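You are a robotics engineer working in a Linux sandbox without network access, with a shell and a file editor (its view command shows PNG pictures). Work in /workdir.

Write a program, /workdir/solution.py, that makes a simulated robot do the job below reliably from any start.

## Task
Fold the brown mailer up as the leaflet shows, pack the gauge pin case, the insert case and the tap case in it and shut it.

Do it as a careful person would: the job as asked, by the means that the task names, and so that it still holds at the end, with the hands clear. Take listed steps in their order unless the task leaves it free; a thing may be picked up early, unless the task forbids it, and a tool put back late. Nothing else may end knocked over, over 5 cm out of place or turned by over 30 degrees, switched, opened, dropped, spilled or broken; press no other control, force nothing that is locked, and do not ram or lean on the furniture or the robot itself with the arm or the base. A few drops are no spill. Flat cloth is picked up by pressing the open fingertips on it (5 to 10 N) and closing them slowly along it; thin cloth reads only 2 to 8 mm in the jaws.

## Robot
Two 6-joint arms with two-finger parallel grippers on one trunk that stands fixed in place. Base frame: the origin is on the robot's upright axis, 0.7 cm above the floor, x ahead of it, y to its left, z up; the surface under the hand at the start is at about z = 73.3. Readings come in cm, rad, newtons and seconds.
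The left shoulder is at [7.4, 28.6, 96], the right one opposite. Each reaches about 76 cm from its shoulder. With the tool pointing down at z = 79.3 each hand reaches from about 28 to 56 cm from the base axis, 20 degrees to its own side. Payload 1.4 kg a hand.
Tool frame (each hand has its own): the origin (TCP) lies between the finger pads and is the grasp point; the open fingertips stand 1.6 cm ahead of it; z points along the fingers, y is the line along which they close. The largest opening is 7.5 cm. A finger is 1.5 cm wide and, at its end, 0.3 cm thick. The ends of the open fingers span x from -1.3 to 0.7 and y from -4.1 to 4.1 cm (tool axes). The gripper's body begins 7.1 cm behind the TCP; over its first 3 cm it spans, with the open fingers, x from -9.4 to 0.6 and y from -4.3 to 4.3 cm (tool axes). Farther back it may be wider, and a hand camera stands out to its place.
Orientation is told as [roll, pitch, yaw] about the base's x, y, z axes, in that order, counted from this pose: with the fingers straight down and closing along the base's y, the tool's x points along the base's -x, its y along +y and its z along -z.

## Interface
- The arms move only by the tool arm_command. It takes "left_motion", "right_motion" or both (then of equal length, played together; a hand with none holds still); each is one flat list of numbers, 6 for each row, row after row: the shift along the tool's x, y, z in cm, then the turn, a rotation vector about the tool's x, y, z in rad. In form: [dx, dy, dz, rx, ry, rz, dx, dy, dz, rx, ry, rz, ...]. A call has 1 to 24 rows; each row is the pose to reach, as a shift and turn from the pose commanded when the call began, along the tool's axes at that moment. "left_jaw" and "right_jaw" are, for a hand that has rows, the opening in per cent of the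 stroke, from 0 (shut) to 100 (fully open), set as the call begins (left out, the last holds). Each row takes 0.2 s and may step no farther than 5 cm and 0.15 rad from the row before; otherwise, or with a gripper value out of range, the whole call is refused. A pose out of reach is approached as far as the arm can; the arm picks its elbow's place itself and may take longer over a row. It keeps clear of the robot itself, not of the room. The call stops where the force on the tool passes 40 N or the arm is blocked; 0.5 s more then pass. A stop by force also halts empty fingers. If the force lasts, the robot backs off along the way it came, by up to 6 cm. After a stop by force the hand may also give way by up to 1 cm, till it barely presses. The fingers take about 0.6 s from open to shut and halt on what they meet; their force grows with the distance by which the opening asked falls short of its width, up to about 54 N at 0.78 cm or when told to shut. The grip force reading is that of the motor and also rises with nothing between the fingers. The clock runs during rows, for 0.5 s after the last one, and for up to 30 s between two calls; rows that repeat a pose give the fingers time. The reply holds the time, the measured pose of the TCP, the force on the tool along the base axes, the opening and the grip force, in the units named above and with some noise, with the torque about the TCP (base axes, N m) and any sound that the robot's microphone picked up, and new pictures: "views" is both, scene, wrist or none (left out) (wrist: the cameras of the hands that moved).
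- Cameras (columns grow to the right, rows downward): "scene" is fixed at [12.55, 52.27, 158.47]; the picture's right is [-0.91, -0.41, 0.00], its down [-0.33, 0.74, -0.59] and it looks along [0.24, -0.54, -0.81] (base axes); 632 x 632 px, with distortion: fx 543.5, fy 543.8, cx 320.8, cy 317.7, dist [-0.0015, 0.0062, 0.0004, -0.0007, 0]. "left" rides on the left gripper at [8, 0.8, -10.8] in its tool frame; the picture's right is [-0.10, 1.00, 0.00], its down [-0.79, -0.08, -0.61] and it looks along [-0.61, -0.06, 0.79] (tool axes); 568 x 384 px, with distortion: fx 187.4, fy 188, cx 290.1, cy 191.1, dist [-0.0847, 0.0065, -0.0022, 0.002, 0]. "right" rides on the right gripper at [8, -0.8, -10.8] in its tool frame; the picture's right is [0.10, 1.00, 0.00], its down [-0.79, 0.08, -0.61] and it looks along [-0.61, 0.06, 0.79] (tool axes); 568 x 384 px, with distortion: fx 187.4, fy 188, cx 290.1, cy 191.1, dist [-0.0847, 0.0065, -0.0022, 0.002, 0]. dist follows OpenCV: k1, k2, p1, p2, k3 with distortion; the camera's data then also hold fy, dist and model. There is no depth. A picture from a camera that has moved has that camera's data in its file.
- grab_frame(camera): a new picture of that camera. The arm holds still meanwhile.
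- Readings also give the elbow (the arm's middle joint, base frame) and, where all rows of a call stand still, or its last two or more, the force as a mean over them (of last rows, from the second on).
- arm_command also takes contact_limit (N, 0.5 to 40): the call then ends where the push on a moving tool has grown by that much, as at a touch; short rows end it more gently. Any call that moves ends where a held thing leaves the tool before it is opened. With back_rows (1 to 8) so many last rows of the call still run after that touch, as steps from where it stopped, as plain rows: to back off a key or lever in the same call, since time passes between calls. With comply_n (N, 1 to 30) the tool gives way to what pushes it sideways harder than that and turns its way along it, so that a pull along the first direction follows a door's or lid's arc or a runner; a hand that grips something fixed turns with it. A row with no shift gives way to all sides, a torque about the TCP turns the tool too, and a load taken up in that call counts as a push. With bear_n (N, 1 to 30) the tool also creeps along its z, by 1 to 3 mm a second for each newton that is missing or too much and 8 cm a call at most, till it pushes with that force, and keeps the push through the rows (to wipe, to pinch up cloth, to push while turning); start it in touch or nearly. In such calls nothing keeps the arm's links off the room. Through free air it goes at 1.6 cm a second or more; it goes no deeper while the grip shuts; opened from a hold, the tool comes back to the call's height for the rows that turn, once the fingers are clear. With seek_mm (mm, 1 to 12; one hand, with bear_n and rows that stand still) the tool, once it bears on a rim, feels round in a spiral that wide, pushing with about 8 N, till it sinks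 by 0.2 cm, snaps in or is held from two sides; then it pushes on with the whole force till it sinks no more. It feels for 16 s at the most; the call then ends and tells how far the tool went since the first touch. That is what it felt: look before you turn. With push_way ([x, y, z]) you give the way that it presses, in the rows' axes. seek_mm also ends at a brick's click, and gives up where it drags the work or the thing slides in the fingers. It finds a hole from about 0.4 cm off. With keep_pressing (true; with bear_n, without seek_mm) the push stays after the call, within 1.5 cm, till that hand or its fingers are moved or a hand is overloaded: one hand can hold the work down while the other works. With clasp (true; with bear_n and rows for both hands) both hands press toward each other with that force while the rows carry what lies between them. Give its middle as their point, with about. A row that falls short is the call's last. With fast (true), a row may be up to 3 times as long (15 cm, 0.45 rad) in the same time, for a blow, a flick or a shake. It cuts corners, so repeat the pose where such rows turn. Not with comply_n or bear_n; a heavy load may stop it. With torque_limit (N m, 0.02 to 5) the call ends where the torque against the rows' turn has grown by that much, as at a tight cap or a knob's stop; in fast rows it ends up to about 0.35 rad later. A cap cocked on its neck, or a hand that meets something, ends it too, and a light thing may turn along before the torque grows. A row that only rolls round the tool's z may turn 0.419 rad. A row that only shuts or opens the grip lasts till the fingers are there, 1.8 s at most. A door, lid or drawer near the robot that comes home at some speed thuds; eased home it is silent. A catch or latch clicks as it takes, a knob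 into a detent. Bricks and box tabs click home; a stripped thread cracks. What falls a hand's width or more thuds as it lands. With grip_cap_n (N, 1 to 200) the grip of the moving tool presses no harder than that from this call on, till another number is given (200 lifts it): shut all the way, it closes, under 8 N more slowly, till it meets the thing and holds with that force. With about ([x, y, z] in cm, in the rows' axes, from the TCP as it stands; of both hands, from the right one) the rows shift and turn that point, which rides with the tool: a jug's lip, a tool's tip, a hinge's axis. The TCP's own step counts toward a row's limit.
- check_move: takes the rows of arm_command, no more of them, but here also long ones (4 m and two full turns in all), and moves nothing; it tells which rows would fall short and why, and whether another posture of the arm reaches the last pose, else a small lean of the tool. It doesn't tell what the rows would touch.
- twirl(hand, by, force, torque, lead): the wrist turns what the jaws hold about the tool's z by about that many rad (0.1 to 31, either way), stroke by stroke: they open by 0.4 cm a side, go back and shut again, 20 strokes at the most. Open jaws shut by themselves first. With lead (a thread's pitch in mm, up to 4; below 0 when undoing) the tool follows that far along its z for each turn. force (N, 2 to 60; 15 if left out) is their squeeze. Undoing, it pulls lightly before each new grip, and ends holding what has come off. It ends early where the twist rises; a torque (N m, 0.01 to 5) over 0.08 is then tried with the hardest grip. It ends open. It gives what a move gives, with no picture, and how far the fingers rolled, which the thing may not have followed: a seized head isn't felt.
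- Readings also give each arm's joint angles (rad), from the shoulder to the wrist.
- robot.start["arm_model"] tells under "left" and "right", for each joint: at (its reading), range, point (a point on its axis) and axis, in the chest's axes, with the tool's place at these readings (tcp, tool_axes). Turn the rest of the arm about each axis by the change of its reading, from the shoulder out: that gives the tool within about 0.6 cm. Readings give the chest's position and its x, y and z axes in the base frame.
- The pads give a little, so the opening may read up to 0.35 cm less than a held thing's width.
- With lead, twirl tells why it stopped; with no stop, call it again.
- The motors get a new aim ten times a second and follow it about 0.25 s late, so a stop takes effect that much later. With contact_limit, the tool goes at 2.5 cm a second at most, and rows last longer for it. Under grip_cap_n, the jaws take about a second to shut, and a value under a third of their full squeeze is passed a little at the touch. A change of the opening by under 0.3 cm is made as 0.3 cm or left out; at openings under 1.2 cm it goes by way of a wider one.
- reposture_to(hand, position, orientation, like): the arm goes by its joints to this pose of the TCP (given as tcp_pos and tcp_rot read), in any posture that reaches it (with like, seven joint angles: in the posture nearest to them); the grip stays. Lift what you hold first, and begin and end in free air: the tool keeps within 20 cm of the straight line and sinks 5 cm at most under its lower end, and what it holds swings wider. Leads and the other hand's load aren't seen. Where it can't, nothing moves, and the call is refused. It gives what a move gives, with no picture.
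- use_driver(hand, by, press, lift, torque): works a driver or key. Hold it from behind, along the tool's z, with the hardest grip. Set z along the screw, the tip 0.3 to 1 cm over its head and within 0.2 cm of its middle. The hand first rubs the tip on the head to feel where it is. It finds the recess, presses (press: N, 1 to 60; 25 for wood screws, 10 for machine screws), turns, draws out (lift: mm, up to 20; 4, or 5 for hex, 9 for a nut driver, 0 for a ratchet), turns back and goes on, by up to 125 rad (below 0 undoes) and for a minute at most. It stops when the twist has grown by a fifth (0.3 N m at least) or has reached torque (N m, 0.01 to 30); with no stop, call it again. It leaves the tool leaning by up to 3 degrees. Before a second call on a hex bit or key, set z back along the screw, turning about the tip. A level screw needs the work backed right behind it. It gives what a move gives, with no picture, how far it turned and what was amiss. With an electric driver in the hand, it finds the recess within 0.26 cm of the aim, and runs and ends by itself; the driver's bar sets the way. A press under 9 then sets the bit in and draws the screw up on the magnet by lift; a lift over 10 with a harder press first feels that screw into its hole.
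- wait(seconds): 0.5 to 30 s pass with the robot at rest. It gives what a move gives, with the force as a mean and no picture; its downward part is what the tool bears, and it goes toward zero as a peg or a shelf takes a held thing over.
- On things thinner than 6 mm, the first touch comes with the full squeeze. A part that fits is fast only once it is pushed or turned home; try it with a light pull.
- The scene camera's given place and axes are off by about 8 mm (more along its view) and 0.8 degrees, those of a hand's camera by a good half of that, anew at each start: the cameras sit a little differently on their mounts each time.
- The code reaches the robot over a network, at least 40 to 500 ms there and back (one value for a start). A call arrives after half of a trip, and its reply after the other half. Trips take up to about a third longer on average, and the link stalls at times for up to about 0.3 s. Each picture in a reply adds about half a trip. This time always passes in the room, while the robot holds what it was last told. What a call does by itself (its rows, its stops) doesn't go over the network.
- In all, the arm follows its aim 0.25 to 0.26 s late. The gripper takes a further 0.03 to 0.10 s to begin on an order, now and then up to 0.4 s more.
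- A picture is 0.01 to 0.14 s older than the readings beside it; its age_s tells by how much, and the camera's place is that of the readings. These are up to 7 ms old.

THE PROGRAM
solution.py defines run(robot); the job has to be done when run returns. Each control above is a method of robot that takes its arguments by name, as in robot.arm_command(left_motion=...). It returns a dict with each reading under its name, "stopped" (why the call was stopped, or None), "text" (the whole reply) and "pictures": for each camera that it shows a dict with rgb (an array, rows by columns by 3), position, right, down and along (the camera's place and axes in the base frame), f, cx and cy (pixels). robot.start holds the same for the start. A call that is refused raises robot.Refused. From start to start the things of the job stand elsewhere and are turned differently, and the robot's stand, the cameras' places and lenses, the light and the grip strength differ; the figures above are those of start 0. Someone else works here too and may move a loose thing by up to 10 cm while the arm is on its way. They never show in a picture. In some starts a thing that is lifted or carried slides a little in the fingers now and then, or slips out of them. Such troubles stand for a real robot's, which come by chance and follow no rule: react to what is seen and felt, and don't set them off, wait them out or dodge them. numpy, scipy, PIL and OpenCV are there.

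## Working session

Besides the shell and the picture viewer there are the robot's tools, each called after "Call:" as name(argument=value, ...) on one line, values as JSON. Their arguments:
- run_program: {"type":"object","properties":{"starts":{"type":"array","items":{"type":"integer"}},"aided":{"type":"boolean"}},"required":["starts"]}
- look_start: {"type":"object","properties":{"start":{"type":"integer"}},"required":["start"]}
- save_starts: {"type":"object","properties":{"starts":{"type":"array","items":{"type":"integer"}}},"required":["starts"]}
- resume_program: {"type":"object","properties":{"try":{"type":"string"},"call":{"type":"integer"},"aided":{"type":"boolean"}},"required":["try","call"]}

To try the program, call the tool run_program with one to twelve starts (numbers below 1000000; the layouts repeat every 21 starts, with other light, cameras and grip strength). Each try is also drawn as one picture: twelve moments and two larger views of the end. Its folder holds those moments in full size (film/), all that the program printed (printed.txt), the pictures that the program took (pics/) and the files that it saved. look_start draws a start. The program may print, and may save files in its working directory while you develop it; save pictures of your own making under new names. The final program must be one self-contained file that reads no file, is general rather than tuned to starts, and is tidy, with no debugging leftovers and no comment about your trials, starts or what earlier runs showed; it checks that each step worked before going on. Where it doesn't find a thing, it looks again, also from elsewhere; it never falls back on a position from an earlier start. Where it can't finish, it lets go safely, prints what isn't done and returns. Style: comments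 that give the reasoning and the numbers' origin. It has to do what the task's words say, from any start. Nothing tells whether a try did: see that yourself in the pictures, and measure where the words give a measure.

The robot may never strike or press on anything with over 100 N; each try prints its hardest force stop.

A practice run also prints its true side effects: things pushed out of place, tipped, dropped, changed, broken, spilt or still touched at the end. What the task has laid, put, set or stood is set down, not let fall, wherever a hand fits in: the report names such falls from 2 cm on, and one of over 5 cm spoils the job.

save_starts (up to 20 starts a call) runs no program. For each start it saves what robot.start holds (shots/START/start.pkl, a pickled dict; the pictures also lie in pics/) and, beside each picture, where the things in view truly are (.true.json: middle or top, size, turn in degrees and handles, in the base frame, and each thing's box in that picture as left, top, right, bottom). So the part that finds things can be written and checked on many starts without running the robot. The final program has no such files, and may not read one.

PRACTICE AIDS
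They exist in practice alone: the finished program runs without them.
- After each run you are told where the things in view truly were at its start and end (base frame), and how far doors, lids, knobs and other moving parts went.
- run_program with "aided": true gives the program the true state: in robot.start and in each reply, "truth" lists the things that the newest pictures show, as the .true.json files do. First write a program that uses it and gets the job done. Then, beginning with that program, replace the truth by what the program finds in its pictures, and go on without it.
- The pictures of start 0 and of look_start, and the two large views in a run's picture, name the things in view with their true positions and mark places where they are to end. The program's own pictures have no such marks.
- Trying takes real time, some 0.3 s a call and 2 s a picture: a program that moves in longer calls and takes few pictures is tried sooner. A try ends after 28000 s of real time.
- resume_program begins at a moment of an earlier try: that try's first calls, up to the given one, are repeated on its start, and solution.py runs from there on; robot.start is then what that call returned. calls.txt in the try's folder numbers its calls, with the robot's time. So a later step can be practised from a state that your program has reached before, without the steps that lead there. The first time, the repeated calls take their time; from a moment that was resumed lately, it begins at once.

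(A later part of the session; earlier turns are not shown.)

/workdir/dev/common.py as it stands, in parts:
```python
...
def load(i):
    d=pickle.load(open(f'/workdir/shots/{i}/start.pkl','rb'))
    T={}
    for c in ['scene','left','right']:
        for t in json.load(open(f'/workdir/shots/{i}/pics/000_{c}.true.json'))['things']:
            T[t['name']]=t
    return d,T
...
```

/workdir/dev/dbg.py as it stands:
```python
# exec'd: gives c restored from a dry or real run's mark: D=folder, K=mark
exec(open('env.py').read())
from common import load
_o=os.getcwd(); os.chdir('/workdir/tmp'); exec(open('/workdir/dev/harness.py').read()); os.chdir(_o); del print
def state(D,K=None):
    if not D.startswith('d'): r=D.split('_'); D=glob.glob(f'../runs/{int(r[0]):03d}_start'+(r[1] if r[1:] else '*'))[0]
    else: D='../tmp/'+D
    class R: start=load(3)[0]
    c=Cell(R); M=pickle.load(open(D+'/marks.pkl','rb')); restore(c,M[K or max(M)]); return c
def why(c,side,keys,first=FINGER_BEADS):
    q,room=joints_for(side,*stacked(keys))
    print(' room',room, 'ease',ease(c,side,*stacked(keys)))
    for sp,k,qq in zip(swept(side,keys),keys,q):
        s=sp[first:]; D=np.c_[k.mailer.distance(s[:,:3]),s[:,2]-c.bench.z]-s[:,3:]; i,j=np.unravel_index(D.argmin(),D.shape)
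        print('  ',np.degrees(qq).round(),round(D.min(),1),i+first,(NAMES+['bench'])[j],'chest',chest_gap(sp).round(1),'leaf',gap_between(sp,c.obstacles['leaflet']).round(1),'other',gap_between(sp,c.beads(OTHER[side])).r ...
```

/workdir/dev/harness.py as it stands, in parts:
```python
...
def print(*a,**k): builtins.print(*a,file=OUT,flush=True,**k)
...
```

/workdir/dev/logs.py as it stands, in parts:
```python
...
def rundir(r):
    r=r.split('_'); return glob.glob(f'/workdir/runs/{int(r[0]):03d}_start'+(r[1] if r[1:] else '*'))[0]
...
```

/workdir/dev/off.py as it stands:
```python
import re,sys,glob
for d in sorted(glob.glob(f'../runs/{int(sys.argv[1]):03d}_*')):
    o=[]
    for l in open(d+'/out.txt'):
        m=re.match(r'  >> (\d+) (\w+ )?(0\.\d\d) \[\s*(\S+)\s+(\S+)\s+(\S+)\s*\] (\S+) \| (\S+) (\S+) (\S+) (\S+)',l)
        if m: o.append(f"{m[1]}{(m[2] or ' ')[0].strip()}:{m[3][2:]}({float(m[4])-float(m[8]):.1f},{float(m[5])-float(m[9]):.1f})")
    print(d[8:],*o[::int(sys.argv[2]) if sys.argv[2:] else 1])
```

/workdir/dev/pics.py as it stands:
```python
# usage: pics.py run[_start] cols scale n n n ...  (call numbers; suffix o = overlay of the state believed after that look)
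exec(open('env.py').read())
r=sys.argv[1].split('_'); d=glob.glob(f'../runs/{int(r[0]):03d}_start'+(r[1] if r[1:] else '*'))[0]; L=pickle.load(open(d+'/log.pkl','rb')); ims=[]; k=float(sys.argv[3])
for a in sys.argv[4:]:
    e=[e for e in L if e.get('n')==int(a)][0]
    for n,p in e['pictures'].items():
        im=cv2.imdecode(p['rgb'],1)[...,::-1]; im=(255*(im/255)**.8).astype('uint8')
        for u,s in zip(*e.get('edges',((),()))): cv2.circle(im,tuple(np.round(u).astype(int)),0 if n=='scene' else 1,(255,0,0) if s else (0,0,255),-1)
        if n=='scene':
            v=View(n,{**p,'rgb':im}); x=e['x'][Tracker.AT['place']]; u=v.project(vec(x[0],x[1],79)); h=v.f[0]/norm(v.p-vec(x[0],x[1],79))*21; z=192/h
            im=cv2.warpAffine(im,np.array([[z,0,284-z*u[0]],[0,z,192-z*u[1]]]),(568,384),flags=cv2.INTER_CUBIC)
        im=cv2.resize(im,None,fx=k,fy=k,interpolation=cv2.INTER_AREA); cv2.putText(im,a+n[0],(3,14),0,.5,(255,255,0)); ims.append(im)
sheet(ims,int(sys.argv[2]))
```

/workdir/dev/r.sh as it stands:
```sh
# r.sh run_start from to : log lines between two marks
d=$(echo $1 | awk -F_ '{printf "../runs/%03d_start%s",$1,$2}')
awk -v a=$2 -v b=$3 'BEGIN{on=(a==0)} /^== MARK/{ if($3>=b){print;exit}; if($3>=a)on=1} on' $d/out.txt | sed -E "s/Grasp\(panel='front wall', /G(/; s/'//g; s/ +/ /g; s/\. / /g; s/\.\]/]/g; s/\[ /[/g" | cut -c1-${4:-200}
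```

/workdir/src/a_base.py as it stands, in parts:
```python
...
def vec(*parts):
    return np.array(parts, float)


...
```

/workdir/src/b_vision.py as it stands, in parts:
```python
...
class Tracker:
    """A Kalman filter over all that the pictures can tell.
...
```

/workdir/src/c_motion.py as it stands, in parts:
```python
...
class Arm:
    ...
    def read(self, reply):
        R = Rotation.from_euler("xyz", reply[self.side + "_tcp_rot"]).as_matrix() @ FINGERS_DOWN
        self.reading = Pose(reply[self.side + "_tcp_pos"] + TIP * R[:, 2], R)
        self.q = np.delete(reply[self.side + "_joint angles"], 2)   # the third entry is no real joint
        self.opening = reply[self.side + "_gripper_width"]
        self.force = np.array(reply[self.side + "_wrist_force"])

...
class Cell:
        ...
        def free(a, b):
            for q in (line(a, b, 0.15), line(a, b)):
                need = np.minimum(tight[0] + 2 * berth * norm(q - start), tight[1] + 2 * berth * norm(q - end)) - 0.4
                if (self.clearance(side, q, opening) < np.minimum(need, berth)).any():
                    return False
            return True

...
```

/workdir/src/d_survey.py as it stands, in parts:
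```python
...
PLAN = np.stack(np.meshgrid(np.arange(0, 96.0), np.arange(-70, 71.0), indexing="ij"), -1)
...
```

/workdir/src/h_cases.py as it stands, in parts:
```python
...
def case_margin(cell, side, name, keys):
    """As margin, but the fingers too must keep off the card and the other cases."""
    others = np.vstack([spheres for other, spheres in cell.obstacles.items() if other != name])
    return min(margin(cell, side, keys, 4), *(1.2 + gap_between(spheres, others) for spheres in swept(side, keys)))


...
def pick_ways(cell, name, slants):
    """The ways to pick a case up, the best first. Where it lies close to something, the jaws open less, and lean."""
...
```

```bash
cd /workdir/dev; cat ../src/h_cases.py; sh r.sh 53_10 579 641 150 | head -14; sh r.sh 53_15 616 695 150 | head -18
```

```text
# ------------------------------------------------------------------ the cases

CASE_GRIP = 20.0
CARRY_HEIGHT = 3.2   # just over the other cases, so that a slip is no long fall

# The gauge case lies across the right end, the other two side by side. Each is lowered at `entry`
# and slid to `middle`. The hand's top leans (degrees along x and y) away from the wall or the lid.
Slot = namedtuple("Slot", "middle entry lean yaws slants")
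SLOTS = {"gauge pin case": Slot((5.3, 0.4), (4.3, 0.4), (-12, 0), (-90,), (33, 40)),
         "insert case": Slot((-2.2, 2.1), (-3.0, 1.3), (0, -13), (0, 180), (25, 38, 10)),
         "tap case": Slot((-2.2, -1.9), (-3.0, -1.8), (0, 4), (0, 180), (25, 38, 10))}


def case_key(mailer, name, case, slant, tilt=0.0, lift=0.0, room=0.0):
    """The jaws across a case, `room` wider than it, with the camera toward the case's +x."""
    width = CASES[name].size[1]
    R = turn(case.yaw * UP) @ turn([np.radians(tilt), 0, 0]) @ axes((-sind(slant), 0, -cosd(slant)), (1, 0, 0))
    high = lift + 0.3 + 0.55 * sind(slant) + width / 2 * sind(abs(tilt))
    return Key(Pose(case.p + high * UP, R), width + room, mailer)


def case_margin(cell, side, name, keys):
    """As margin, but the fingers too must keep off the card and the other cases."""
    others = np.vstack([spheres for other, spheres in cell.obstacles.items() if other != name])
    return min(margin(cell, side, keys, 4), *(1.2 + gap_between(spheres, others) for spheres in swept(side, keys)))


def pick_keys(cell, name, slant, flip, tilt, room):
    case = Case(cell.cases[name].p, cell.cases[name].yaw + flip)
    return [case_key(cell.mailer, name, case, slant, tilt, lift, room) for lift in (7, 3.5, 0)]


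def pick_ways(cell, name, slants):
    """The ways to pick a case up, the best first. Where it lies close to something, the jaws open less, and lean."""
    for tilts, rooms in (((0,), (2.6,)), ((0, 13, -13), (1.2, 0.7))):
        options = ways(partial(pick_keys, cell, name), slant=slants, flip=(0, np.pi), tilt=tilts, room=rooms)
        rated = [(case_margin(cell, way.side, name, way.make()), way) for way in options]
        if max(room for room, _ in rated) >= 1:
            return [way for room, way in sorted(rated, key=lambda pair: -min(pair[0], 2)) if room >= 1]
    return []


def pick_up(cell, name, way):
    side, arm, keys = way.side, cell.arms[way.side], way.make()
    print('  pick',name,side,way.make.keywords)
    stand_by(cell, OTHER[side], keys)
    cell.travel(side, keys[0].pose, keys[0].opening)
    before, boxed = cell.cases[name], name in cell.inside
    must_see(cell, cell.views() if boxed else cell.views(side), name)
    seen = cell.cases[name]
    cell.cases[name] = Case(seen.p, before.yaw + wrap(2 * (seen.yaw - before.yaw)) / 2)
    keys = way.make()
    if norm(seen.p - before.p) > 3 or case_margin(cell, side, name, keys) < 0.5:
        raise Trouble(f"the {name} is not where it was")
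    follow(cell, side, keys[:2], 6)
    cell.settle(side)
    follow(cell, side, keys[2:])
    width = cell.grip(side, 0, grip_cap_n=CASE_GRIP); hand(cell,side,f'gripped {cell.reply[side+"_grasp_force"]}')
    if not 1.1 < width < CASES[name].size[1] + 0.3:
        cell.move({side: [keys[2].pose] * 3 + [keys[0].pose]}, jaws={side: keys[0].opening})
        raise Trouble(f"the {side} hand has missed the {name}")
    spheres = cell.obstacles.pop(name)
    cell.inside.pop(name, None)
    arm.load = np.c_[(spheres[:, :3] - keys[2].pose.p) @ keys[2].pose.R, spheres[:, 3]]
    arm.case = (name, way.make.keywords["slant"])
    follow(cell, side, keys[:1] if boxed else keys[1:2])


def seat_in_jaws(cell, side):
    """How far the held case sits toward the camera from where it should. That camera sees it nearly
    end on, so the width of its near end tells its distance."""
    (name, slant), (p, R), view = cell.arms[side].case, cell.pose(side)[:2], cell.views(side)[0]
    length, width, height = CASES[name].size
    grip = case_key(None, name, Case(np.zeros(3), 0), slant).pose
    paint = cv2.morphologyEx(np.uint8(sighting(cell, view, name, p[2]).paint > 0.5), cv2.MORPH_OPEN, np.ones((5, 5)))
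    count, labels, stats, middles = cv2.connectedComponentsWithStats(paint)
    blobs = [k for k in range(1, count) if stats[k, cv2.CC_STAT_AREA] > 500 and norm(middles[k] - view.project(p)) < 50]
    if not blobs or cell.arms[side].opening < 1.1:
        raise Trouble(f"the {name} has slipped out")
    rays = view.rays(np.float32(np.argwhere(labels == blobs[0])[:, ::-1])) @ R
    distance = width / np.ptp(rays[:, 1] / norm(rays[:, ::2]))
    camera = grip.p + grip.R @ R.T @ (view.p - p)
    return camera[0] - length / 2 - np.sqrt(max(distance ** 2 - (camera[2] - height) ** 2, 0))


def lay_down(cell, side, keys):
    """Follows the keys, opens the jaws where the keys do, and leaves by the rest."""
    held = [key for key in keys if key.opening == keys[0].opening]
    follow(cell, side, held, 3); hand(cell,side,'down')
    cell.grip(side, keys[-1].opening)
    cell.arms[side].load, cell.arms[side].case = np.zeros((0, 4)), None
    follow(cell, side, keys[len(held):])


def must_see(cell, views, name):
    if not find_case(cell, views, name):
        raise Trouble(f"the {name} is not to be seen")
    tellcase(cell,name)


def put_aside(cell, side, spare=lambda spheres: 9):
    """Lays a held case on the bench where it can be taken up for packing, with room to spare."""
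    p, (name, slant) = cell.pose(side).p, cell.arms[side].case
    spots = [vec(x, SIDE[side] * y, cell.bench.z) for x in range(28, 58, 3) for y in range(37, 60, 4)]
    clear = cv2.erode(np.uint8(cell.free), np.ones((15, 15)))
    others = np.vstack(list(cell.obstacles.values()))
    for spot in sorted(spots, key=lambda spot: norm(spot - p)):
        case = Case(spot, np.arctan2(SIDE[side] * SHOULDER[1] - spot[1], SHOULDER[0] - spot[0]))
        keys = [case_key(cell.mailer, name, case, slant, 0, lift, room) for lift, room in ((CARRY_HEIGHT, 0), (0, 0), (7, 2))]
        again = [case_key(cell.mailer, name, case, SLOTS[name].slants[0], 0, lift, 2.6) for lift in (7, 0)]
        spheres = case_beads(name, case)
        if (clear[tuple(np.int32(spot[:2] - PLAN[0, 0]))]
                and min(gap_between(spheres, others), card_gap(spheres, cell.mailer), spare(spheres) + 2) > 4
                and case_margin(cell, side, name, keys + again) > 1.5):
            cell.travel(side, keys[0].pose)
            lay_down(cell, side, keys)
            return must_see(cell, cell.views(side), name)
    raise Trouble(f"there is no room for the {name}")


def make_room(cell, hands, shapes):
    """Puts a case aside if it lies in the way of hands or of the mailer. True if one did."""
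    def spare(spheres):
        return min([gap_between(spheres, hand) - 1.2 for hand in hands] + [card_gap(spheres, shape) - 2 for shape in shapes])

    for name in cell.cases:
        if name not in cell.inside and spare(cell.obstacles[name]) < 0:
            for way in pick_ways(cell, name, (20, 35, 0, 42))[:1]:
                pick_up(cell, name, way)
                put_aside(cell, way.side, spare)
                return True
    return False


def fetch_keys(cell, name, side, veer, lean, camera):
    """A fingertip on top of a case that cannot be gripped draws it toward where the arm works best."""
    top = cell.cases[name].p + CASES[name].size[2] * UP
    out = unit((top - SHOULDER * [1, SIDE[side], 1]) * [1, 1, 0])
    R = axes(sind(lean) * out - cosd(lean) * UP, camera * np.cross(out, UP))
    way = turn(np.radians(veer) * UP) @ unit((vec(42, 38 * SIDE[side], 0) - top) * [1, 1, 0])
    pull = DRAG_PRESS * (BENCH_FRICTION * way - UP)
    steps = ((0, 6, 0 * UP), (0, 0, 0 * UP), (0, 0, -DRAG_PRESS * UP), (0, 0, pull), (11, 0, pull), (11, 0, 0 * UP), (11, 6, 0 * UP))
    return [Key(Pose(top + far * way + high * UP, R, push), 0, cell.mailer) for far, high, push in steps]


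def fetch(cell, name):
    options = [way for side in SIDE for way in
               sided_ways(partial(fetch_keys, cell, name), side, veer=(0, 35, -35), lean=(0, 30, 45, 60), camera=(1, -1))]
    way = max(options, key=lambda way: min(case_margin(cell, way.side, name, way.make()), 2)); print('  fetch',name,way.make.keywords)
    if case_margin(cell, way.side, name, way.make()) < 0.5:
        raise Trouble(f"the {name} is out of reach")
    stand_by(cell, OTHER[way.side], way.make())
    before = way.make()[0].pose
    cell.travel(way.side, before, 0)
    if find_case(cell, cell.views(way.side), name) and apart(way.make()[0].pose, before)[0] < 3:
        follow(cell, way.side, way.make(), 5)
        find_case(cell, cell.views(way.side), name); tellcase(cell,name)


def pack_keys(mailer, name, side, yaw, slant):
    """From beside the mailer over its side wall and down into the slot."""
    slot = SLOTS[name]
    tilt = np.dot(slot.lean, (sind(yaw), -cosd(yaw)))

    def key(spot, lift, room=0.0):
        case = Case(mailer.point((*spot, HALF_CARD)), mailer.place[2] + np.radians(yaw))
        return case_key(mailer, name, case, slant, tilt, lift, room)

    gate, over = (-18.5 * SIDE[side], -1.5), HEIGHT + 1
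    return [key(gate, CARRY_HEIGHT), key(gate, over), key((slot.entry[0], -1.5), over), key(slot.entry, over),
            key(slot.entry, 3), key(slot.entry, 0.5), key(slot.middle, 0.3), key(slot.middle, 0),
            key(slot.middle, 1.6, 0.7), key(slot.entry, 4, 0.7), key(slot.entry, over, 0.7)]


def is_packed(cell, name):
    """The case lies in its slot, clear of the others and of where the wings and the tuck flap go.
    Elsewhere in the mailer it stays only if it cannot be put right."""
    slot, case = SLOTS[name], cell.inside.get(name)
    if case is None:
        return False
    neat = (abs(case.p[:2] - slot.middle) < 1.2).all() and abs(np.sin(case.yaw - np.radians(slot.yaws[0]))) < 0.2
    return neat or cell.failures > ATTEMPTS / 2 or not pick_ways(cell, name, slot.slants)


def picks_for_packing(cell, name):
    """Where there are none, the case is first laid or drawn to a better place."""
    for attempt in range(5):
        picks = pick_ways(cell, name, SLOTS[name].slants)
        if picks:
            return picks
        steep = pick_ways(cell, name, (20, 0))
        if steep:
            pick_up(cell, name, steep[0])
            put_aside(cell, steep[0].side)
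        else:
            fetch(cell, name)
    raise Trouble(f"the {name} cannot be gripped")


def pack(cell, name):
    pick_for = {way: pick for pick in picks_for_packing(cell, name) for way in sided_ways(
        partial(pack_keys, name=name, slant=pick.make.keywords["slant"]), pick.side, yaw=SLOTS[name].yaws)}
    way = arrange(cell, list(pick_for)); print('  pack',way.make.keywords)
    side = way.side
    if case_margin(cell, side, name, pick_for[way].make()) < 1:
        raise Trouble(f"the way to the {name} is no longer free")
    pick_up(cell, name, pick_for[way])
    stand_by(cell, OTHER[side], way.make(cell.mailer))
    keys = approach(cell, way)
    slid = seat_in_jaws(cell, side); print('  slid',slid)
    if abs(slid) > 1.5:   # more than the slots allow for
        return put_aside(cell, side)
    follow(cell, side, keys[1:4], 7)
    cell.settle(side)
    lay_down(cell, side, keys[4:])
    stand_by(cell, side)
    must_see(cell, look(cell, shift=1), name)
== MARK 579 lock the right side wall t 936.4 cpu 68
 pack {name: gauge pin case, slant: 33, side: right, yaw: -90}
 pick gauge pin case right {slant: 33, flip: 3.141592653589793, tilt: 0, room: 2.6}
 cs 584 gauge 0.61 [43.7 -41 ] 166 | [44.4, -40.9, 74.4] 164.0 0
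pack the gauge pin case: the gauge pin case is not where it was
TROUBLE 10 [carry_out, pack, pick_up]
 cs 590 tap c 0.37 [55.1 -49.4] 158 | [55.5, -49.0, 74.3] 159.0 0
 >> 590 recovered 0.61 [42.2 -8.6 73.6] -92 | 43.0 -9.0 73.7 -93.0 0 FW=90/90 BW=89/89 RFE=89/90? RBE=85/90? ROW=88/90 RWT=86/87 RIW=93/92 LFE=78/90? 
 pack {name: gauge pin case, slant: 33, side: right, yaw: -90}
 pick gauge pin case right {slant: 33, flip: 3.141592653589793, tilt: 0, room: 2.6}
 cs 592 gauge 0.62 [43.8 -41 ] 165 | [44.4, -40.9, 74.4] 164.0 0
pack the gauge pin case: the gauge pin case is not where it was
TROUBLE 10 [carry_out, pack, pick_up]
 cs 598 tap c 0.37 [55.2 -49.4] 159 | [55.5, -49.0, 74.3] 159.0 0
== MARK 616 pack the gauge pin case t 1151.2 cpu 42
 carry left {slant: 75, along: -4, camera: -1} [42 8 -70.01] goal [42 8 -70.01]
 627 l carried at [-1.4 -7.5 3.6] err [0 0.5 0.2] [1 -1 -1] F [3 5 1] T [-8 3 -14] w 0.26
 >> 633 carried 0.88 [42.4 8.1 73.4] -71 | 43.7 7.1 73.1 -72.0 0 FW=90/90 BW=90/90 RFE=90/90 RBE=81/90? ROW=88/90? RWT=86/82 RIW=93/97 LFE=86/90? LBE=
 pack {name: insert case, slant: 10, side: left, yaw: 180}
 pick insert case left {slant: 10, flip: 3.141592653589793, tilt: 0, room: 2.6}
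pack the insert case: the insert case is not to be seen
TROUBLE 13 [carry_out, pack, pick_up, must_see]
 >> 642 recovered 0.85 [42.4 8.1 73.4] -71 | 43.7 7.1 73.1 -72.0 0 FW=90/90 BW=89/90 RFE=90/90 RBE=81/90? ROW=88/90? RWT=86/82 RIW=93/97? LFE=86/90? L
 pack {name: insert case, slant: 10, side: left, yaw: 180}
 pick insert case left {slant: 10, flip: 3.141592653589793, tilt: 0, room: 2.6}
pack the insert case: the insert case is not to be seen
TROUBLE 13 [carry_out, pack, pick_up, must_see]
 >> 650 recovered 0.85 [42.4 8.1 73.4] -71 | 43.7 7.1 73.1 -72.0 0 FW=90/90 BW=89/90 RFE=90/90 RBE=81/90? ROW=88/90? RWT=86/82 RIW=93/97? LFE=86/90? L
 pack {name: insert case, slant: 10, side: left, yaw: 180}
 pick insert case left {slant: 10, flip: 3.141592653589793, tilt: 0, room: 2.6}
pack the insert case: the insert case is not to be seen
TROUBLE 13 [carry_out, pack, pick_up, must_see]
```

```bash
cd /workdir/dev; sed -n '/^Case = /,/^def survey/p' ../src/d_survey.py
```

```text
Case = namedtuple("Case", "p yaw")   # p is the middle of its underside
# How much each pixel looks like the case or its label, is open to view, and looks like another case.
Sighting = namedtuple("Sighting", "view paint open_to others")


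def case_beads(name, case):
    length, width, height = CASES[name].size
    local = np.vstack([beads((0.9 - length / 2, y, height / 2), (length / 2 - 0.9, y, height / 2), 6, 1.0)
                       for y in (0.9 - width / 2, width / 2 - 0.9)])
    return np.c_[case.p + local[:, :3] @ turn(case.yaw * UP).T, local[:, 3]]


def in_box(mailer, point):
    return (abs((point - mailer.p) @ mailer.R)[:2] < (HALF_WIDTH, HALF_DEPTH)).all()


def note_case(cell, name, case):
    """Remembers where a case lies; if that is in the mailer, also in the floor's axes."""
    mailer = cell.mailer
    cell.cases[name], cell.obstacles[name] = case, case_beads(name, case)
    cell.inside.pop(name, None)
    if in_box(mailer, case.p):
        cell.inside[name] = Case((case.p - mailer.p) @ mailer.R, case.yaw - mailer.place[2])


def sighting(cell, view, name, level):
    """What a view shows of a case whose top is at the given level."""
    cell.tracker.aim(view)
    card, hidden = mailer_masks(cell.mailer, view, level)
    tints = {other: kind.tint(view) for other, kind in CASES.items()}
    # Card is a little red too, so over the mailer only what is redder than that counts.
    tints["insert case"] -= cv2.resize(card, view.light.shape[::-1])
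    paints = {other: np.float32(np.clip(tint, 0, 1) * (view.light > 2.6)) for other, tint in tints.items()}
    paint = paints.pop(name)
    rims = cv2.findContours(np.uint8(paint > 0.5), cv2.RETR_EXTERNAL, cv2.CHAIN_APPROX_SIMPLE)[0]
    label = cv2.erode(cv2.fillPoly(0 * paint, rims, 0.9), np.ones((3, 3))) * (abs(view.red) < 0.15)
    return Sighting(view, np.maximum(paint, label), view.clear * (1 - hidden), np.maximum(*paints.values()))


def fit_case(name, sightings, middle, spread, place):
    """Searches two shifts and a turn for the best fit of a case's outline; place() makes origins and
    axes of them. Returns the three, and how much of the outline was found."""
    length, width, height = CASES[name].size
    ticks = [(vec(t * length, s * width / 2, 0), vec(0, s, 0)) for t in np.linspace(-0.45, 0.45, 10) for s in (-1, 1)]
    ticks += [(vec(s * length / 2, t * width, 0), vec(s, 0, 0)) for t in np.linspace(-0.3, 0.3, 5) for s in (-1, 1)]
    rng = np.random.default_rng(0)
    tries = middle + rng.uniform(-1, 1, (2500, 3)) * spread
    for gap in (1.0, 0.6, 0.4, 0.25):
        origin, R = place(tries)
        point, outward = (np.array(part) @ R.transpose(0, 2, 1) for part in zip(*ticks))
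        point, up = point + origin[:, None], R[:, None, :, 2]
        score, weight = 0.0, 8.0
        for view, paint, open_to, others in sightings:
            # The outline runs along the foot of the sides that face the camera, else along their top.
            # Another case can hide only the foot.
            facing = dot(outward, view.p - point)[..., None] > 0
            edge = point + height * up * ~facing
            inner, outer = view.project(edge + 0.2 * (facing * up - outward)), view.project(edge + gap * outward)
            seen = sample(view.clear, inner / GRID) * sample(open_to, outer / GRID) * (1 - facing[..., 0] * sample(others, outer))
            score += (seen * (sample(paint, inner) - sample(paint, outer))).sum(-1)
            weight += seen.sum(-1)
        order = np.argsort(-score)[:12]
        best, match = tries[order], (score / weight)[order[0]]
        tries = np.r_[best, np.repeat(best, 30, 0) + rng.normal(0, gap / 3, (360, 3)) * [1, 1, 0.2]]
    return best[0], match


def find_case(cell, views, name):
    """Looks for a case where its colour shows most. False if it isn't seen well."""
    height = CASES[name].size[2]
    sightings = {view: sighting(cell, view, name, cell.bench.z + height) for view in views}
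    plan = from_above(cell.tracker, views, lambda view: cv2.blur(sightings[view].paint ** 2, (5, 5)), height / 2)
    near = PLAN.reshape(-1, 2)[cv2.GaussianBlur(plan * cell.free, (0, 0), 2.5).argmax()]
    level = cell.bench.z + 2 * HALF_CARD * in_box(cell.mailer, vec(*near, cell.bench.z))
    (x, y, yaw), match = fit_case(name, sightings.values(), vec(*near, 0), (4, 4, np.pi / 2),
                                  lambda tries: (tries * [1, 1, 0] + level * UP, turn(tries[:, 2:] * UP)))
    cell.cmatch = match #dbg
    if match > 0.2:
        note_case(cell, name, Case(vec(x, y, level), yaw))
    return match > 0.2


def survey(cell):
```

```bash
cd /workdir/dev; cat > t.py <<'E'
exec(open('dbg.py').read())
c=state('53_15',695); print(c.cases, c.bench.z); c0=state('53_15',21); print(c0.cases)
cv2.imwrite('../tmp/free.png',np.uint8(c.free*255)); print(PLAN[0,0],PLAN[-1,-1], c.free[tuple(np.int32(vec(47,55)-PLAN[0,0]))])
c=state('53_10',641); print(c.cases)
for w in pick_ways(c,'gauge pin case',(33,40)): print(w.make.keywords,case_margin(c,w.side,'gauge pin case',w.make()))
E
python3 t.py; grep -n " cs " ../runs/053_start15/out.txt | cut -c1-120 | head; python3 pics.py 53_15 3 0.9 636 637 638 639 640 641 642; sed -n '/^def survey/,/^def anywhere/p' ../src/d_survey.py; sed -n '/^CASES/,/^Case =/p;/^def from_above/,/^$/p' ../src/d_survey.py
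```

```text
{'gauge pin case': Case(p=array([44.48,  3.35, 73.52]), yaw=np.float64(0.30171476358142435)), 'insert case': Case(p=array([45.4 , 55.86, 73.22]), yaw=np.float64(-0.37478226704575773)), 'tap case': Case(p=array([ 68.12, -61.08,  73.22]), yaw=np.float64(0.0189540942477533))} 73.2219787630831
{'gauge pin case': Case(p=array([ 43.23, -19.67,  73.45]), yaw=np.float64(-0.5920294468795522)), 'insert case': Case(p=array([45.96, 55.56, 73.45]), yaw=np.float64(-0.3831581414194209)), 'tap case': Case(p=array([ 46.89, -11.34,  73.45]), yaw=np.float64(-0.016959647193307677))}
[  0. -70.] [95. 70.] True
{'gauge pin case': Case(p=array([ 43.93, -40.92,  73.39]), yaw=np.float64(-0.29988359027440126)), 'insert case': Case(p=array([43.48, 45.54, 73.39]), yaw=np.float64(-0.1882328214636903)), 'tap case': Case(p=array([ 55.03, -49.32,  73.39]), yaw=np.float64(-0.3825823214026241))}
{'slant': 33, 'flip': 3.141592653589793, 'tilt': 0, 'room': 2.6} 2.998399090618051
{'slant': 40, 'flip': 3.141592653589793, 'tilt': 0, 'room': 2.6} 2.848830595937102
8:  cs 21 gauge 0.36 [ 43.2 -19.7] 146 | [44.2, -20.1, 73.8] 143.0 0
9:  cs 21 inser 0.36 [46.  55.6] 158 | [47.8, 54.9, 73.8] 158.0 0
10:  cs 21 tap c 0.36 [ 46.9 -11.3] 179 | [48.0, -11.5, 73.8] 178.0 0
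68:  cs 298 tap c 0.52 [ 34.6 -12.6] 173 | [35.6, -12.9, 73.8] 171.0 0
71:  cs 300 gauge 0.72 [ 43.1 -19.2] 146 | [44.2, -20.1, 73.8] 143.0 0
74:  cs 314 gauge 0.71 [ 43.5 -37.2] 169 | [43.5, -37.9, 73.8] 168.0 0
76:  cs 318 tap c 0.68 [ 34.4 -12.5] 172 | [35.6, -12.9, 73.8] 171.0 0
79:  cs 334 tap c 0.68 [34.3 36.8] 13 | [36.3, 35.6, 73.8] 13.0 0
90:  cs 419 tap c 0.58 [34.3 37. ] 14 | [36.3, 35.6, 73.8] 13.0 0
124:  cs 586 gauge 0.72 [ 43.1 -37. ] 169 | [43.5, -37.9, 73.8] 168.0 0
def survey(cell):
    """Finds the flat blank, and uses it as a chart to measure the errors of arms and cameras."""
    tracker = cell.tracker
    tracker.begin()
    for side in sorted(SIDE, key=lambda side: -SIDE[side] * cell.pose(side).p[1]):
        cell.travel(side, Pose(*chain(side, PARKED)[:2]), STROKE)
    rounds = [cell.views()]
    tracker.grey = {view.name: view.grey for view in rounds[0]}
    for z, x, tip in (((0, -0.3, -1), (0, 1, 0), (38, 12, 12)), ((0.7, -0.4, -1), (0, 1, 0), (34, 12, 14)),
                      ((0.3, -0.8, -1), (-1, 0, 0), (40, 11, 12)), ((0.3, -0.2, -1), (-1, 0.6, 0), (44, 12, 9))):
        for side, s in SIDE.items():
            flip = vec(1, s, 1)
            cell.travel(side, Pose(tip * flip + cell.bench.z * UP, axes(z * flip, x * flip)))
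        rounds.append(cell.views(*SIDE))
    for k, side in enumerate(SIDE):
        mounts = [tracker.find_fingertips(views[k], cell.arms[side].opening) for views in rounds]
        mounts = [mount for mount in mounts if mount is not None]
        if mounts:
            tracker.reset(tracker.AT[side + "_mount"][:3], np.median(mounts, 0), 0.06)
    every = sum(rounds, [])
    tracker.reset(tracker.AT["place"], find_blank(tracker, every), [2, 2, 0.1])
    for views in rounds:
        for view in views[:2]:
            tracker.moved_to(view.name, view.q)
        match = tracker.fit(views, WIDE); print('  round',round(match,2))
        if match < 0.5:
            raise Trouble("the blank was not seen well, or has been moved meanwhile")
    find_bench_edge(tracker, every)
    find_leaflet(cell, rounds[0][2])
    for name in CASES:
        find_case(cell, every, name)
    cell.surveyed = True
    tell(cell,'survey'); print('  edge',cell.bench.edge,round(cell.bench.slope,2),'leaflet',cell.obstacles['leaflet'][:,0].min(initial=99)-3); [tellcase(cell,n) for n in cell.cases]


WIDE = (2.5, 1.5, 1.0, 0.6, 0.4, 0.25, 0.25)


def anywhere(crease, low, high):
def from_above(tracker, views, paint, height=0.0):
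    """A plan of the bench at 1 cm a cell: the mean over the views of paint(view), where they see it."""
    points = np.dstack([PLAN, np.full(PLAN.shape[:2], tracker.bench.z + height)])
    total, count = 0.0, 0.5
    for view in views:
        tracker.aim(view)
        uv = view.project(points)
        seen = sample(view.clear, uv / GRID) * (unit(points - view.p) @ view.R[:, 2] > 0.4)
        total, count = total + seen * sample(np.float32(paint(view)), uv), count + seen
    return np.float32(total / count)

CASES = {"gauge pin case": Kind(vec(7.4, 4.4, 1.7), lambda view: -view.red / 0.32),
         "insert case": Kind(vec(9.8, 4.0, 1.6), lambda view: view.red / 0.3),
         "tap case": Kind(vec(10.4, 2.6, 1.6), lambda view: -view.yellow / 0.4)}
Case = namedtuple("Case", "p yaw")   # p is the middle of its underside
```

View /workdir/tmp/a.png

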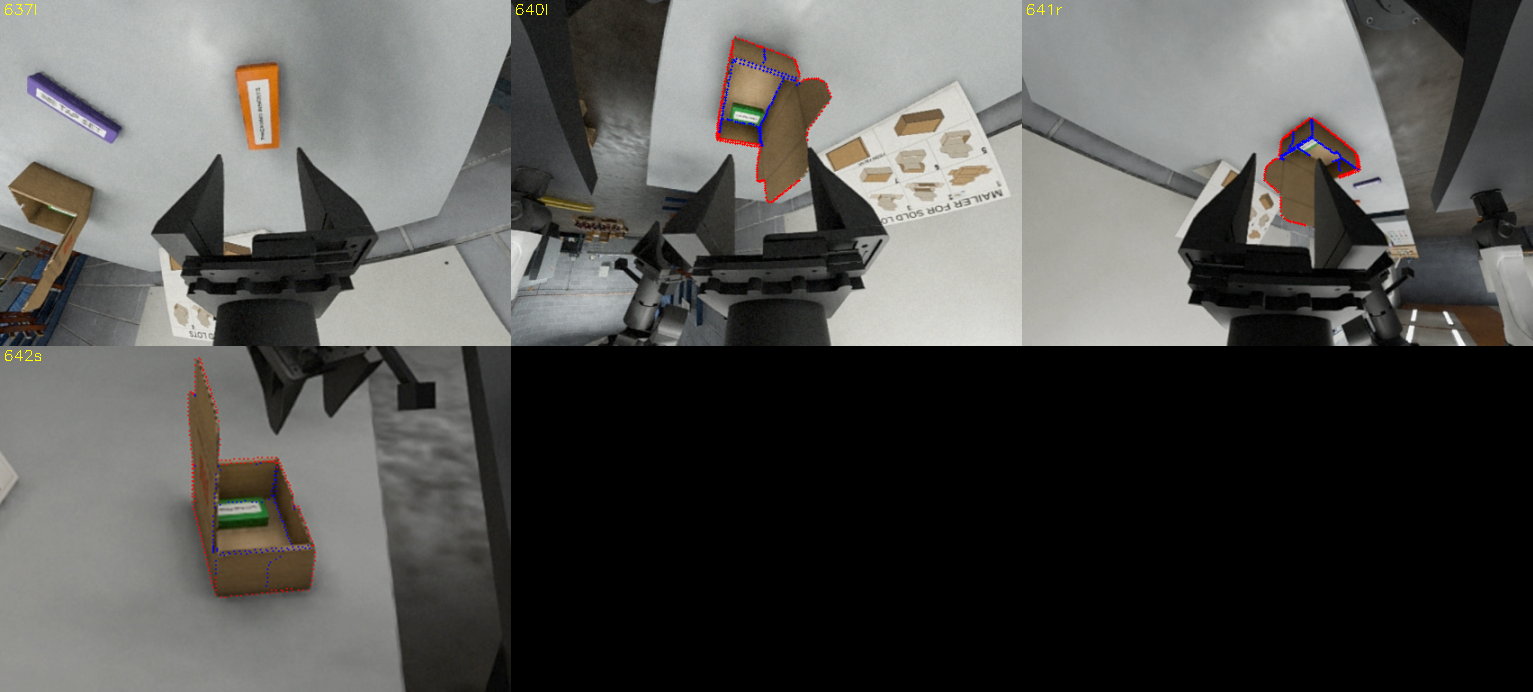

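```bash
cd /workdir/dev; cat logs.py inb.py env.py; python3 pics.py 53_10 3 0.9 585 586 587 588 589 590; grep -n "cell.free\|\.free" ../src/*.py | cut -c1-200; sed -n '/^def mailer_masks/,/^$/p' ../src/*.py; sed -n '/^class View/,/^def /p' ../src/b_vision.py
```

```text
exec(open('env.py').read())
import zlib,types
sys.modules['solmod']=types.ModuleType('solmod'); sys.modules['solmod'].Case=Case
def short(n): return ''.join(w[0] for w in n.split()).upper() if n!='lid' else 'LID'
def rundir(r):
    r=r.split('_'); return glob.glob(f'/workdir/runs/{int(r[0]):03d}_start'+(r[1] if r[1:] else '*'))[0]
def looks(run,least=3):
    """yields (call, tracker at the state before the look, views, truth)"""
    d=rundir(run); L=pickle.load(open(d+'/log.pkl','rb')); M=pickle.load(open(d+'/marks.pkl','rb')); S=pickle.loads(zlib.decompress(M[min(M)]))
    T={}; grp=[]
    for e in L+[{}]:
        if 'x' in e: grp.append(e)
        elif grp:
            if len(grp)>=least:
                t=Tracker.__new__(Tracker); t.__dict__.update(S['tr']); t.bench=Bench(); t.bench.__dict__.update(S['bench']); g=grp[0]; t.x,t.P=g['x'].copy(),g['P'].copy(); t.refresh()
                t.posture={h:rq(g,h) for h in SIDE}; V=[]
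                for g in grp[:3]: V+=mkviews(t,dict(g,pictures={n:dict(p,rgb=cv2.imdecode(p['rgb'],1)[...,::-1].copy()) for n,p in g['pictures'].items()}))
                yield grp[0]['n'],t,V,T
            grp=[]
        for x in e.get('truth') or []: T[x['name'].replace('brown mailer ','')]=dict(x,n=e.get('n',0))
exec(open('dbg.py').read()); exec(open('logs.py').read())
for run in sys.argv[1:]:
    M=pickle.load(open(rundir(run)+'/marks.pkl','rb')); c=state(run,min(M))
    for k,t,V,T in looks(run):
        m=T['brown mailer']; c.tracker=t
        if T['lid']['now']>20 or T['left lid wing']['now']>40: continue
        out=[]
        for n in CASES:
            if n not in T: continue
            loc=(np.array(T[n]['centre'])-m['centre'])@turn(np.radians(m['yaw'])*UP)
            if abs(loc[0])>9 or abs(loc[1])>5 or loc[2]>2: continue
            if not out: t.reset(t.AT['place'],t.part('place'),vec(1,1,.08)); t.fit(V,WIDE[1:])
            s=n[0]
            for W in (V,V[:1],V[1:2],V[2:]):
                c.inside={}
                s+=' (%.1f %.1f %.2f)'%(*((c.cases[n].p-c.mailer.p)@c.mailer.R-loc)[:2],c.match) if find_case(c,W,n) else ' -'
            out.append(s)
        if out: print(run,k,' | '.join(out))
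import pickle,glob,sys,time,os
from PIL import Image
for f in sorted(glob.glob('/workdir/src/[a-y]_*.py')): exec(compile(open(f).read(),f,'exec'))
np.set_printoptions(precision=2,suppress=True,linewidth=200)
def rq(d,h): return np.delete(d[h+'_joint angles'],2)
def rpose(d,h):
    R=Rotation.from_euler('xyz',d[h+'_tcp_rot']).as_matrix()@np.diag([-1.,1,-1]); return Pose(d[h+'_tcp_pos']+TIP*R[:,2],R)
def mkviews(t,d):
    for h in SIDE: t.moved_to(h,rq(d,h))
    sp=np.vstack([arm_beads(h,rq(d,h)+t.offset(h),d[h+'_gripper_width']) for h in SIDE])
    return [t.view(n,p,sp) for n,p in d.get('pictures',{}).items()]
def overlay(m,v,mask=True):
    im=(255*(v.rgb/255)**.8).astype('uint8')
    if mask: im[::GRID,::GRID][v.clear<.5]=(0,160,255)
    e=visible_edges(m,v)
    for u,s in zip(e.uv,e.silhouette): cv2.circle(im,tuple(np.round(u).astype(int)),1,(255,0,0) if s else (0,0,255),-1)
    return im
def sheet(ims,cols,f='/workdir/tmp/a.png'):
    w=max(i.shape[1] for i in ims); rows=[ims[k:k+cols] for k in range(0,len(ims),cols)]
    W=Image.new('RGB',(w*cols,sum(max(i.shape[0] for i in r) for r in rows))); y=0
    for r in rows:
        for k,i in enumerate(r): W.paste(Image.fromarray(i),(k*w,y))
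        y+=max(i.shape[0] for i in r)
    W.save(f)
../src/c_motion.py:99:        self.free = np.ones(PLAN.shape[:2], bool)   # where on the bench things may lie
../src/d_survey.py:68:    cell.free = cell.bench.holds(PLAN + [2, 0]) & (cv2.dilate(sheet, np.ones((3, 3))) == 0)
../src/d_survey.py:151:    near = PLAN.reshape(-1, 2)[cv2.GaussianBlur(plan * cell.free, (0, 0), 2.5).argmax()]
../src/h_cases.py:107:    clear = cv2.erode(np.uint8(cell.free), np.ones((15, 15)))
def mailer_masks(mailer, view, level):
    """Where a view shows the mailer, with a margin of a few pixels; and where it hides what lies at a level."""
    rays = view.rays(view.pixels)
    depth = card_hits(mailer, view.p, rays.reshape(-1, 3))[0].reshape(view.clear.shape)
    return [cv2.dilate(np.float32(depth < far), np.ones((3, 3))) for far in (np.inf, norm(view.on_level(rays, level) - view.p))]

class View:
    """One picture, its camera, and how much each pixel looks like card."""

    def __init__(self, name, picture, grey=None):
        self.name, self.rgb = name, picture["rgb"]
        self.p = np.array(picture["position"], float)
        self.R = axes(picture["along"], picture["right"])
        self.f = vec(picture["f"], picture.get("fy", picture["f"]))
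        self.centre = vec(picture["cx"], picture["cy"])
        self.dist = np.array(picture.get("dist", np.zeros(5)), float)
        logs = np.log(cv2.GaussianBlur(self.rgb.astype(np.float32), (0, 0), 0.8) + 8)
        self.light = logs.mean(-1)
        tint = logs[..., :2] - logs[..., 1:]
        self.grey = self.commonest_tint(tint) if grey is None else grey
        self.red, self.yellow = np.moveaxis(tint - self.grey, -1, 0)
        # Against the grey bench, card has 0.2 to 0.7 more log(red / blue), whatever the light.
        self.card = np.clip((self.red + self.yellow) / 0.33, 0, 1) * (self.red > -0.15)
        rows, columns = self.light.shape
        self.pixels = np.stack(np.meshgrid(np.arange(0, columns, GRID), np.arange(0, rows, GRID)), -1)

    def commonest_tint(self, tint):
        """The camera's colour cast: the bench is the commonest bright, nearly grey thing."""
        pale = tint[(self.light > 4.7) & (norm(tint) < 0.16)]
        if len(pale) < 500:
            return np.zeros(2, np.float32)
        grey = np.median(pale, 0)
        for _ in range(3):
            grey = np.median(pale[norm(pale - grey) <= np.median(norm(pale - grey))], 0)
        return grey

    def project(self, points):
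        local = (points - self.p) @ self.R
        x, y = np.moveaxis(local[..., :2] / np.maximum(local[..., 2:], 0.05), -1, 0)
        k1, k2, p1, p2, _ = self.dist
        r2 = np.minimum(x * x + y * y, 9)
        gain = 1 + k1 * r2 + k2 * r2 * r2 + np.clip(2 * p1 * y + 2 * p2 * x, -0.1, 0.1)
        return np.stack([x * gain + p2 * r2, y * gain + p1 * r2], -1) * self.f + self.centre

    def rays(self, uv):
        flat = ((uv - self.centre) / self.f).reshape(-1, 1, 2)
        xy = cv2.undistortPointsIter(flat, np.eye(3), self.dist, None, None, (cv2.TERM_CRITERIA_COUNT, 12, 0))
        return unit(np.c_[xy[:, 0], np.ones(len(xy))] @ self.R.T).reshape(uv.shape[:-1] + (3,))

    def on_level(self, rays, z):
        """Where rays meet the level z; very far off if they don't."""
        return self.p + rays * ((z - self.p[2]) / np.minimum(rays[..., 2:], -1e-3))

    def mask_out(self, spheres, bench):
        """Marks what the robot hides, and weighs each pixel: +1 card, -1 no card, 0 unknown."""
        self.grid = self.rays(self.pixels)
        offset = spheres[:, :3] - self.p
        far, radius = norm(offset), spheres[:, 3] + 0.4 + 0.012 * norm(offset)
        seen = (far > radius + 0.5) & (offset @ self.R[:, 2] > 1)
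        limit = np.sqrt(1 - (radius[seen] / far[seen]) ** 2)
        self.clear = np.float32(~(self.grid @ unit(offset[seen]).T > limit).any(-1))
        vote = np.clip(4 * self.card[::GRID, ::GRID] - 2, -1, 1)
        # Beyond the bench much is brown: the floor, pallets, the leaflet's drawings.
        vote[(vote > 0) & ~bench.holds(self.on_level(self.grid, bench.z))] *= 0.1
        self.vote = vote * self.clear * (self.light[::GRID, ::GRID] > 3.3)


def outline_samples():
```

View /workdir/tmp/a.png

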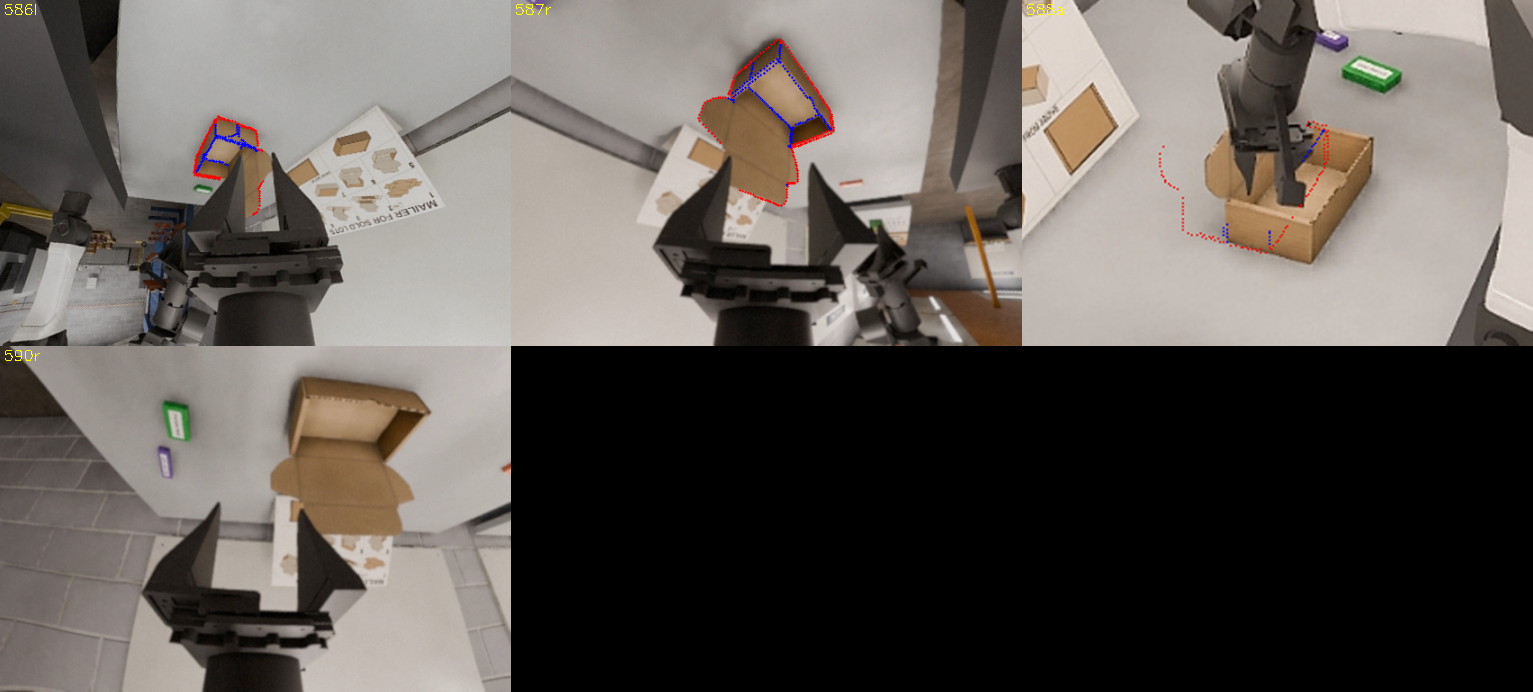

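```bash
cd /workdir/dev; cat > t.py <<'E'
exec(open('logs.py').read())
for r in ('53_10','53_15','53_8','53_6','53_13'):
    L=pickle.load(open(rundir(r)+'/log.pkl','rb')); E=[e for e in L if 'x' in e and 'scene' in e['pictures']]; last=None
    print(r)
    for e in E:
        s=e['x'][Tracker.AT['scene']]*[1,1,1,57.3,57.3,57.3]; p=e['pictures']['scene']
        if last is None or abs(s-last).max()>.5 or e is E[-1]: print('  ',e['n'],s,(np.sqrt(np.diag(e['P']))[Tracker.AT['scene']]*[1,1,1,57.3,57.3,57.3]).max().round(2),p['position'],np.round(p['along'],3)); last=s
E
python3 t.py; python3 off.py 53 3 | grep "start10\|start15" | cut -c1-500
```

```text
53_10
   5 [0. 0. 0. 0. 0. 0.] 1.0 [ -8.19 132.11 184.61] [ 0.29 -0.75 -0.6 ]
   28 [-0.5  -0.03 -0.07  0.23  0.65 -0.33] 0.94 [ -8.19 132.11 184.61] [ 0.29 -0.75 -0.6 ]
   70 [-0.93  0.52  0.16  0.27  0.47 -0.42] 0.83 [ -8.19 132.11 184.61] [ 0.29 -0.75 -0.6 ]
   91 [-1.68  1.17  0.32  0.2   0.28 -0.38] 0.68 [ -8.19 132.11 184.61] [ 0.29 -0.75 -0.6 ]
   102 [-2.21  1.42  0.09  0.15  0.03 -0.39] 0.62 [ -8.19 132.11 184.61] [ 0.29 -0.75 -0.6 ]
   181 [-2.83  1.56  0.07  0.13 -0.19 -0.28] 0.54 [ -8.19 132.11 184.61] [ 0.29 -0.75 -0.6 ]
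   636 [-2.88  1.5   0.07  0.17 -0.24 -0.26] 0.44 [ -8.19 132.11 184.61] [ 0.29 -0.75 -0.6 ]
53_15
   5 [0. 0. 0. 0. 0. 0.] 1.0 [ 35.    93.73 137.85] [ 0.13 -0.76 -0.64]
   28 [-1.85 -0.33 -1.55  0.04  0.54  0.97] 0.5 [ 35.    93.73 137.85] [ 0.13 -0.76 -0.64]
   33 [-2.46 -0.36 -1.58  0.02  0.49  1.34] 0.42 [ 35.    93.73 137.85] [ 0.13 -0.76 -0.64]
   140 [-2.87 -0.37 -2.11 -0.1   0.43  1.55] 0.28 [ 35.    93.73 137.85] [ 0.13 -0.76 -0.64]
   690 [-2.96 -0.21 -2.25 -0.16  0.39  1.67] 0.14 [ 35.    93.73 137.85] [ 0.13 -0.76 -0.64]
53_8
   5 [0. 0. 0. 0. 0. 0.] 1.0 [ 37.99 -45.97 164.46] [ 0.16  0.52 -0.84]
   29 [-1.61 -1.3   0.65 -0.01  0.33 -0.51] 0.6 [ 37.99 -45.97 164.46] [ 0.16  0.52 -0.84]
   111 [-2.14 -1.26  0.92 -0.11  0.08 -0.57] 0.36 [ 37.99 -45.97 164.46] [ 0.16  0.52 -0.84]
   541 [-2.64 -1.54  1.05 -0.06 -0.06 -0.86] 0.15 [ 37.99 -45.97 164.46] [ 0.16  0.52 -0.84]
   1110 [-2.52 -1.59  0.99 -0.06  0.01 -0.85] 0.11 [ 37.99 -45.97 164.46] [ 0.16  0.52 -0.84]
53_6
   5 [0. 0. 0. 0. 0. 0.] 1.0 [ 21.89 -50.47 164.93] [ 0.11  0.5  -0.86]
   67 [-0.17 -0.4   0.15  0.51 -0.1  -0.48] 0.45 [ 21.89 -50.47 164.93] [ 0.11  0.5  -0.86]
   502 [ 0.02 -0.18  0.65  0.32  0.07 -0.63] 0.17 [ 21.89 -50.47 164.93] [ 0.11  0.5  -0.86]
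   868 [ 0.1  -0.13  0.66  0.29  0.11 -0.63] 0.14 [ 21.89 -50.47 164.93] [ 0.11  0.5  -0.86]
53_13
   7 [0. 0. 0. 0. 0. 0.] 1.0 [  39.7  -118.2   155.89] [-0.05  0.81 -0.59]
   47 [-2.66 -0.54  0.78 -0.32  0.68 -0.84] 0.6 [  39.7  -118.2   155.89] [-0.05  0.81 -0.59]
   60 [-3.29 -0.66  0.75 -0.34  0.68 -1.11] 0.48 [  39.7  -118.2   155.89] [-0.05  0.81 -0.59]
   90 [-3.87 -0.64  0.98 -0.44  0.57 -1.31] 0.39 [  39.7  -118.2   155.89] [-0.05  0.81 -0.59]
   312 [-4.37 -0.66  0.87 -0.41  0.45 -1.5 ] 0.25 [  39.7  -118.2   155.89] [-0.05  0.81 -0.59]
   1010 [-4.52 -0.67  0.74 -0.41  0.55 -1.63] 0.17 [  39.7  -118.2   155.89] [-0.05  0.81 -0.59]
053_start10 33d:61(-1.1,0.2) 91r:40(-6.6,0.4) 181c:29(-1.9,-0.3) 263:74(-0.9,0.1) 327r:71(-0.9,0.4) 450:63(-1.0,0.0) 579:67(-0.9,0.0) 606r:62(-0.8,0.3) 630r:63(-0.8,0.4)
053_start15 33d:92(-1.5,0.7) 87:86(-1.6,0.8) 161t:87(-1.3,0.9) 206c:58(-1.4,0.9) 373:87(-1.3,1.2) 451:96(-1.3,1.1) 580:78(-1.2,1.1) 650r:85(-1.3,1.0) 674r:85(-1.3,1.0)
```

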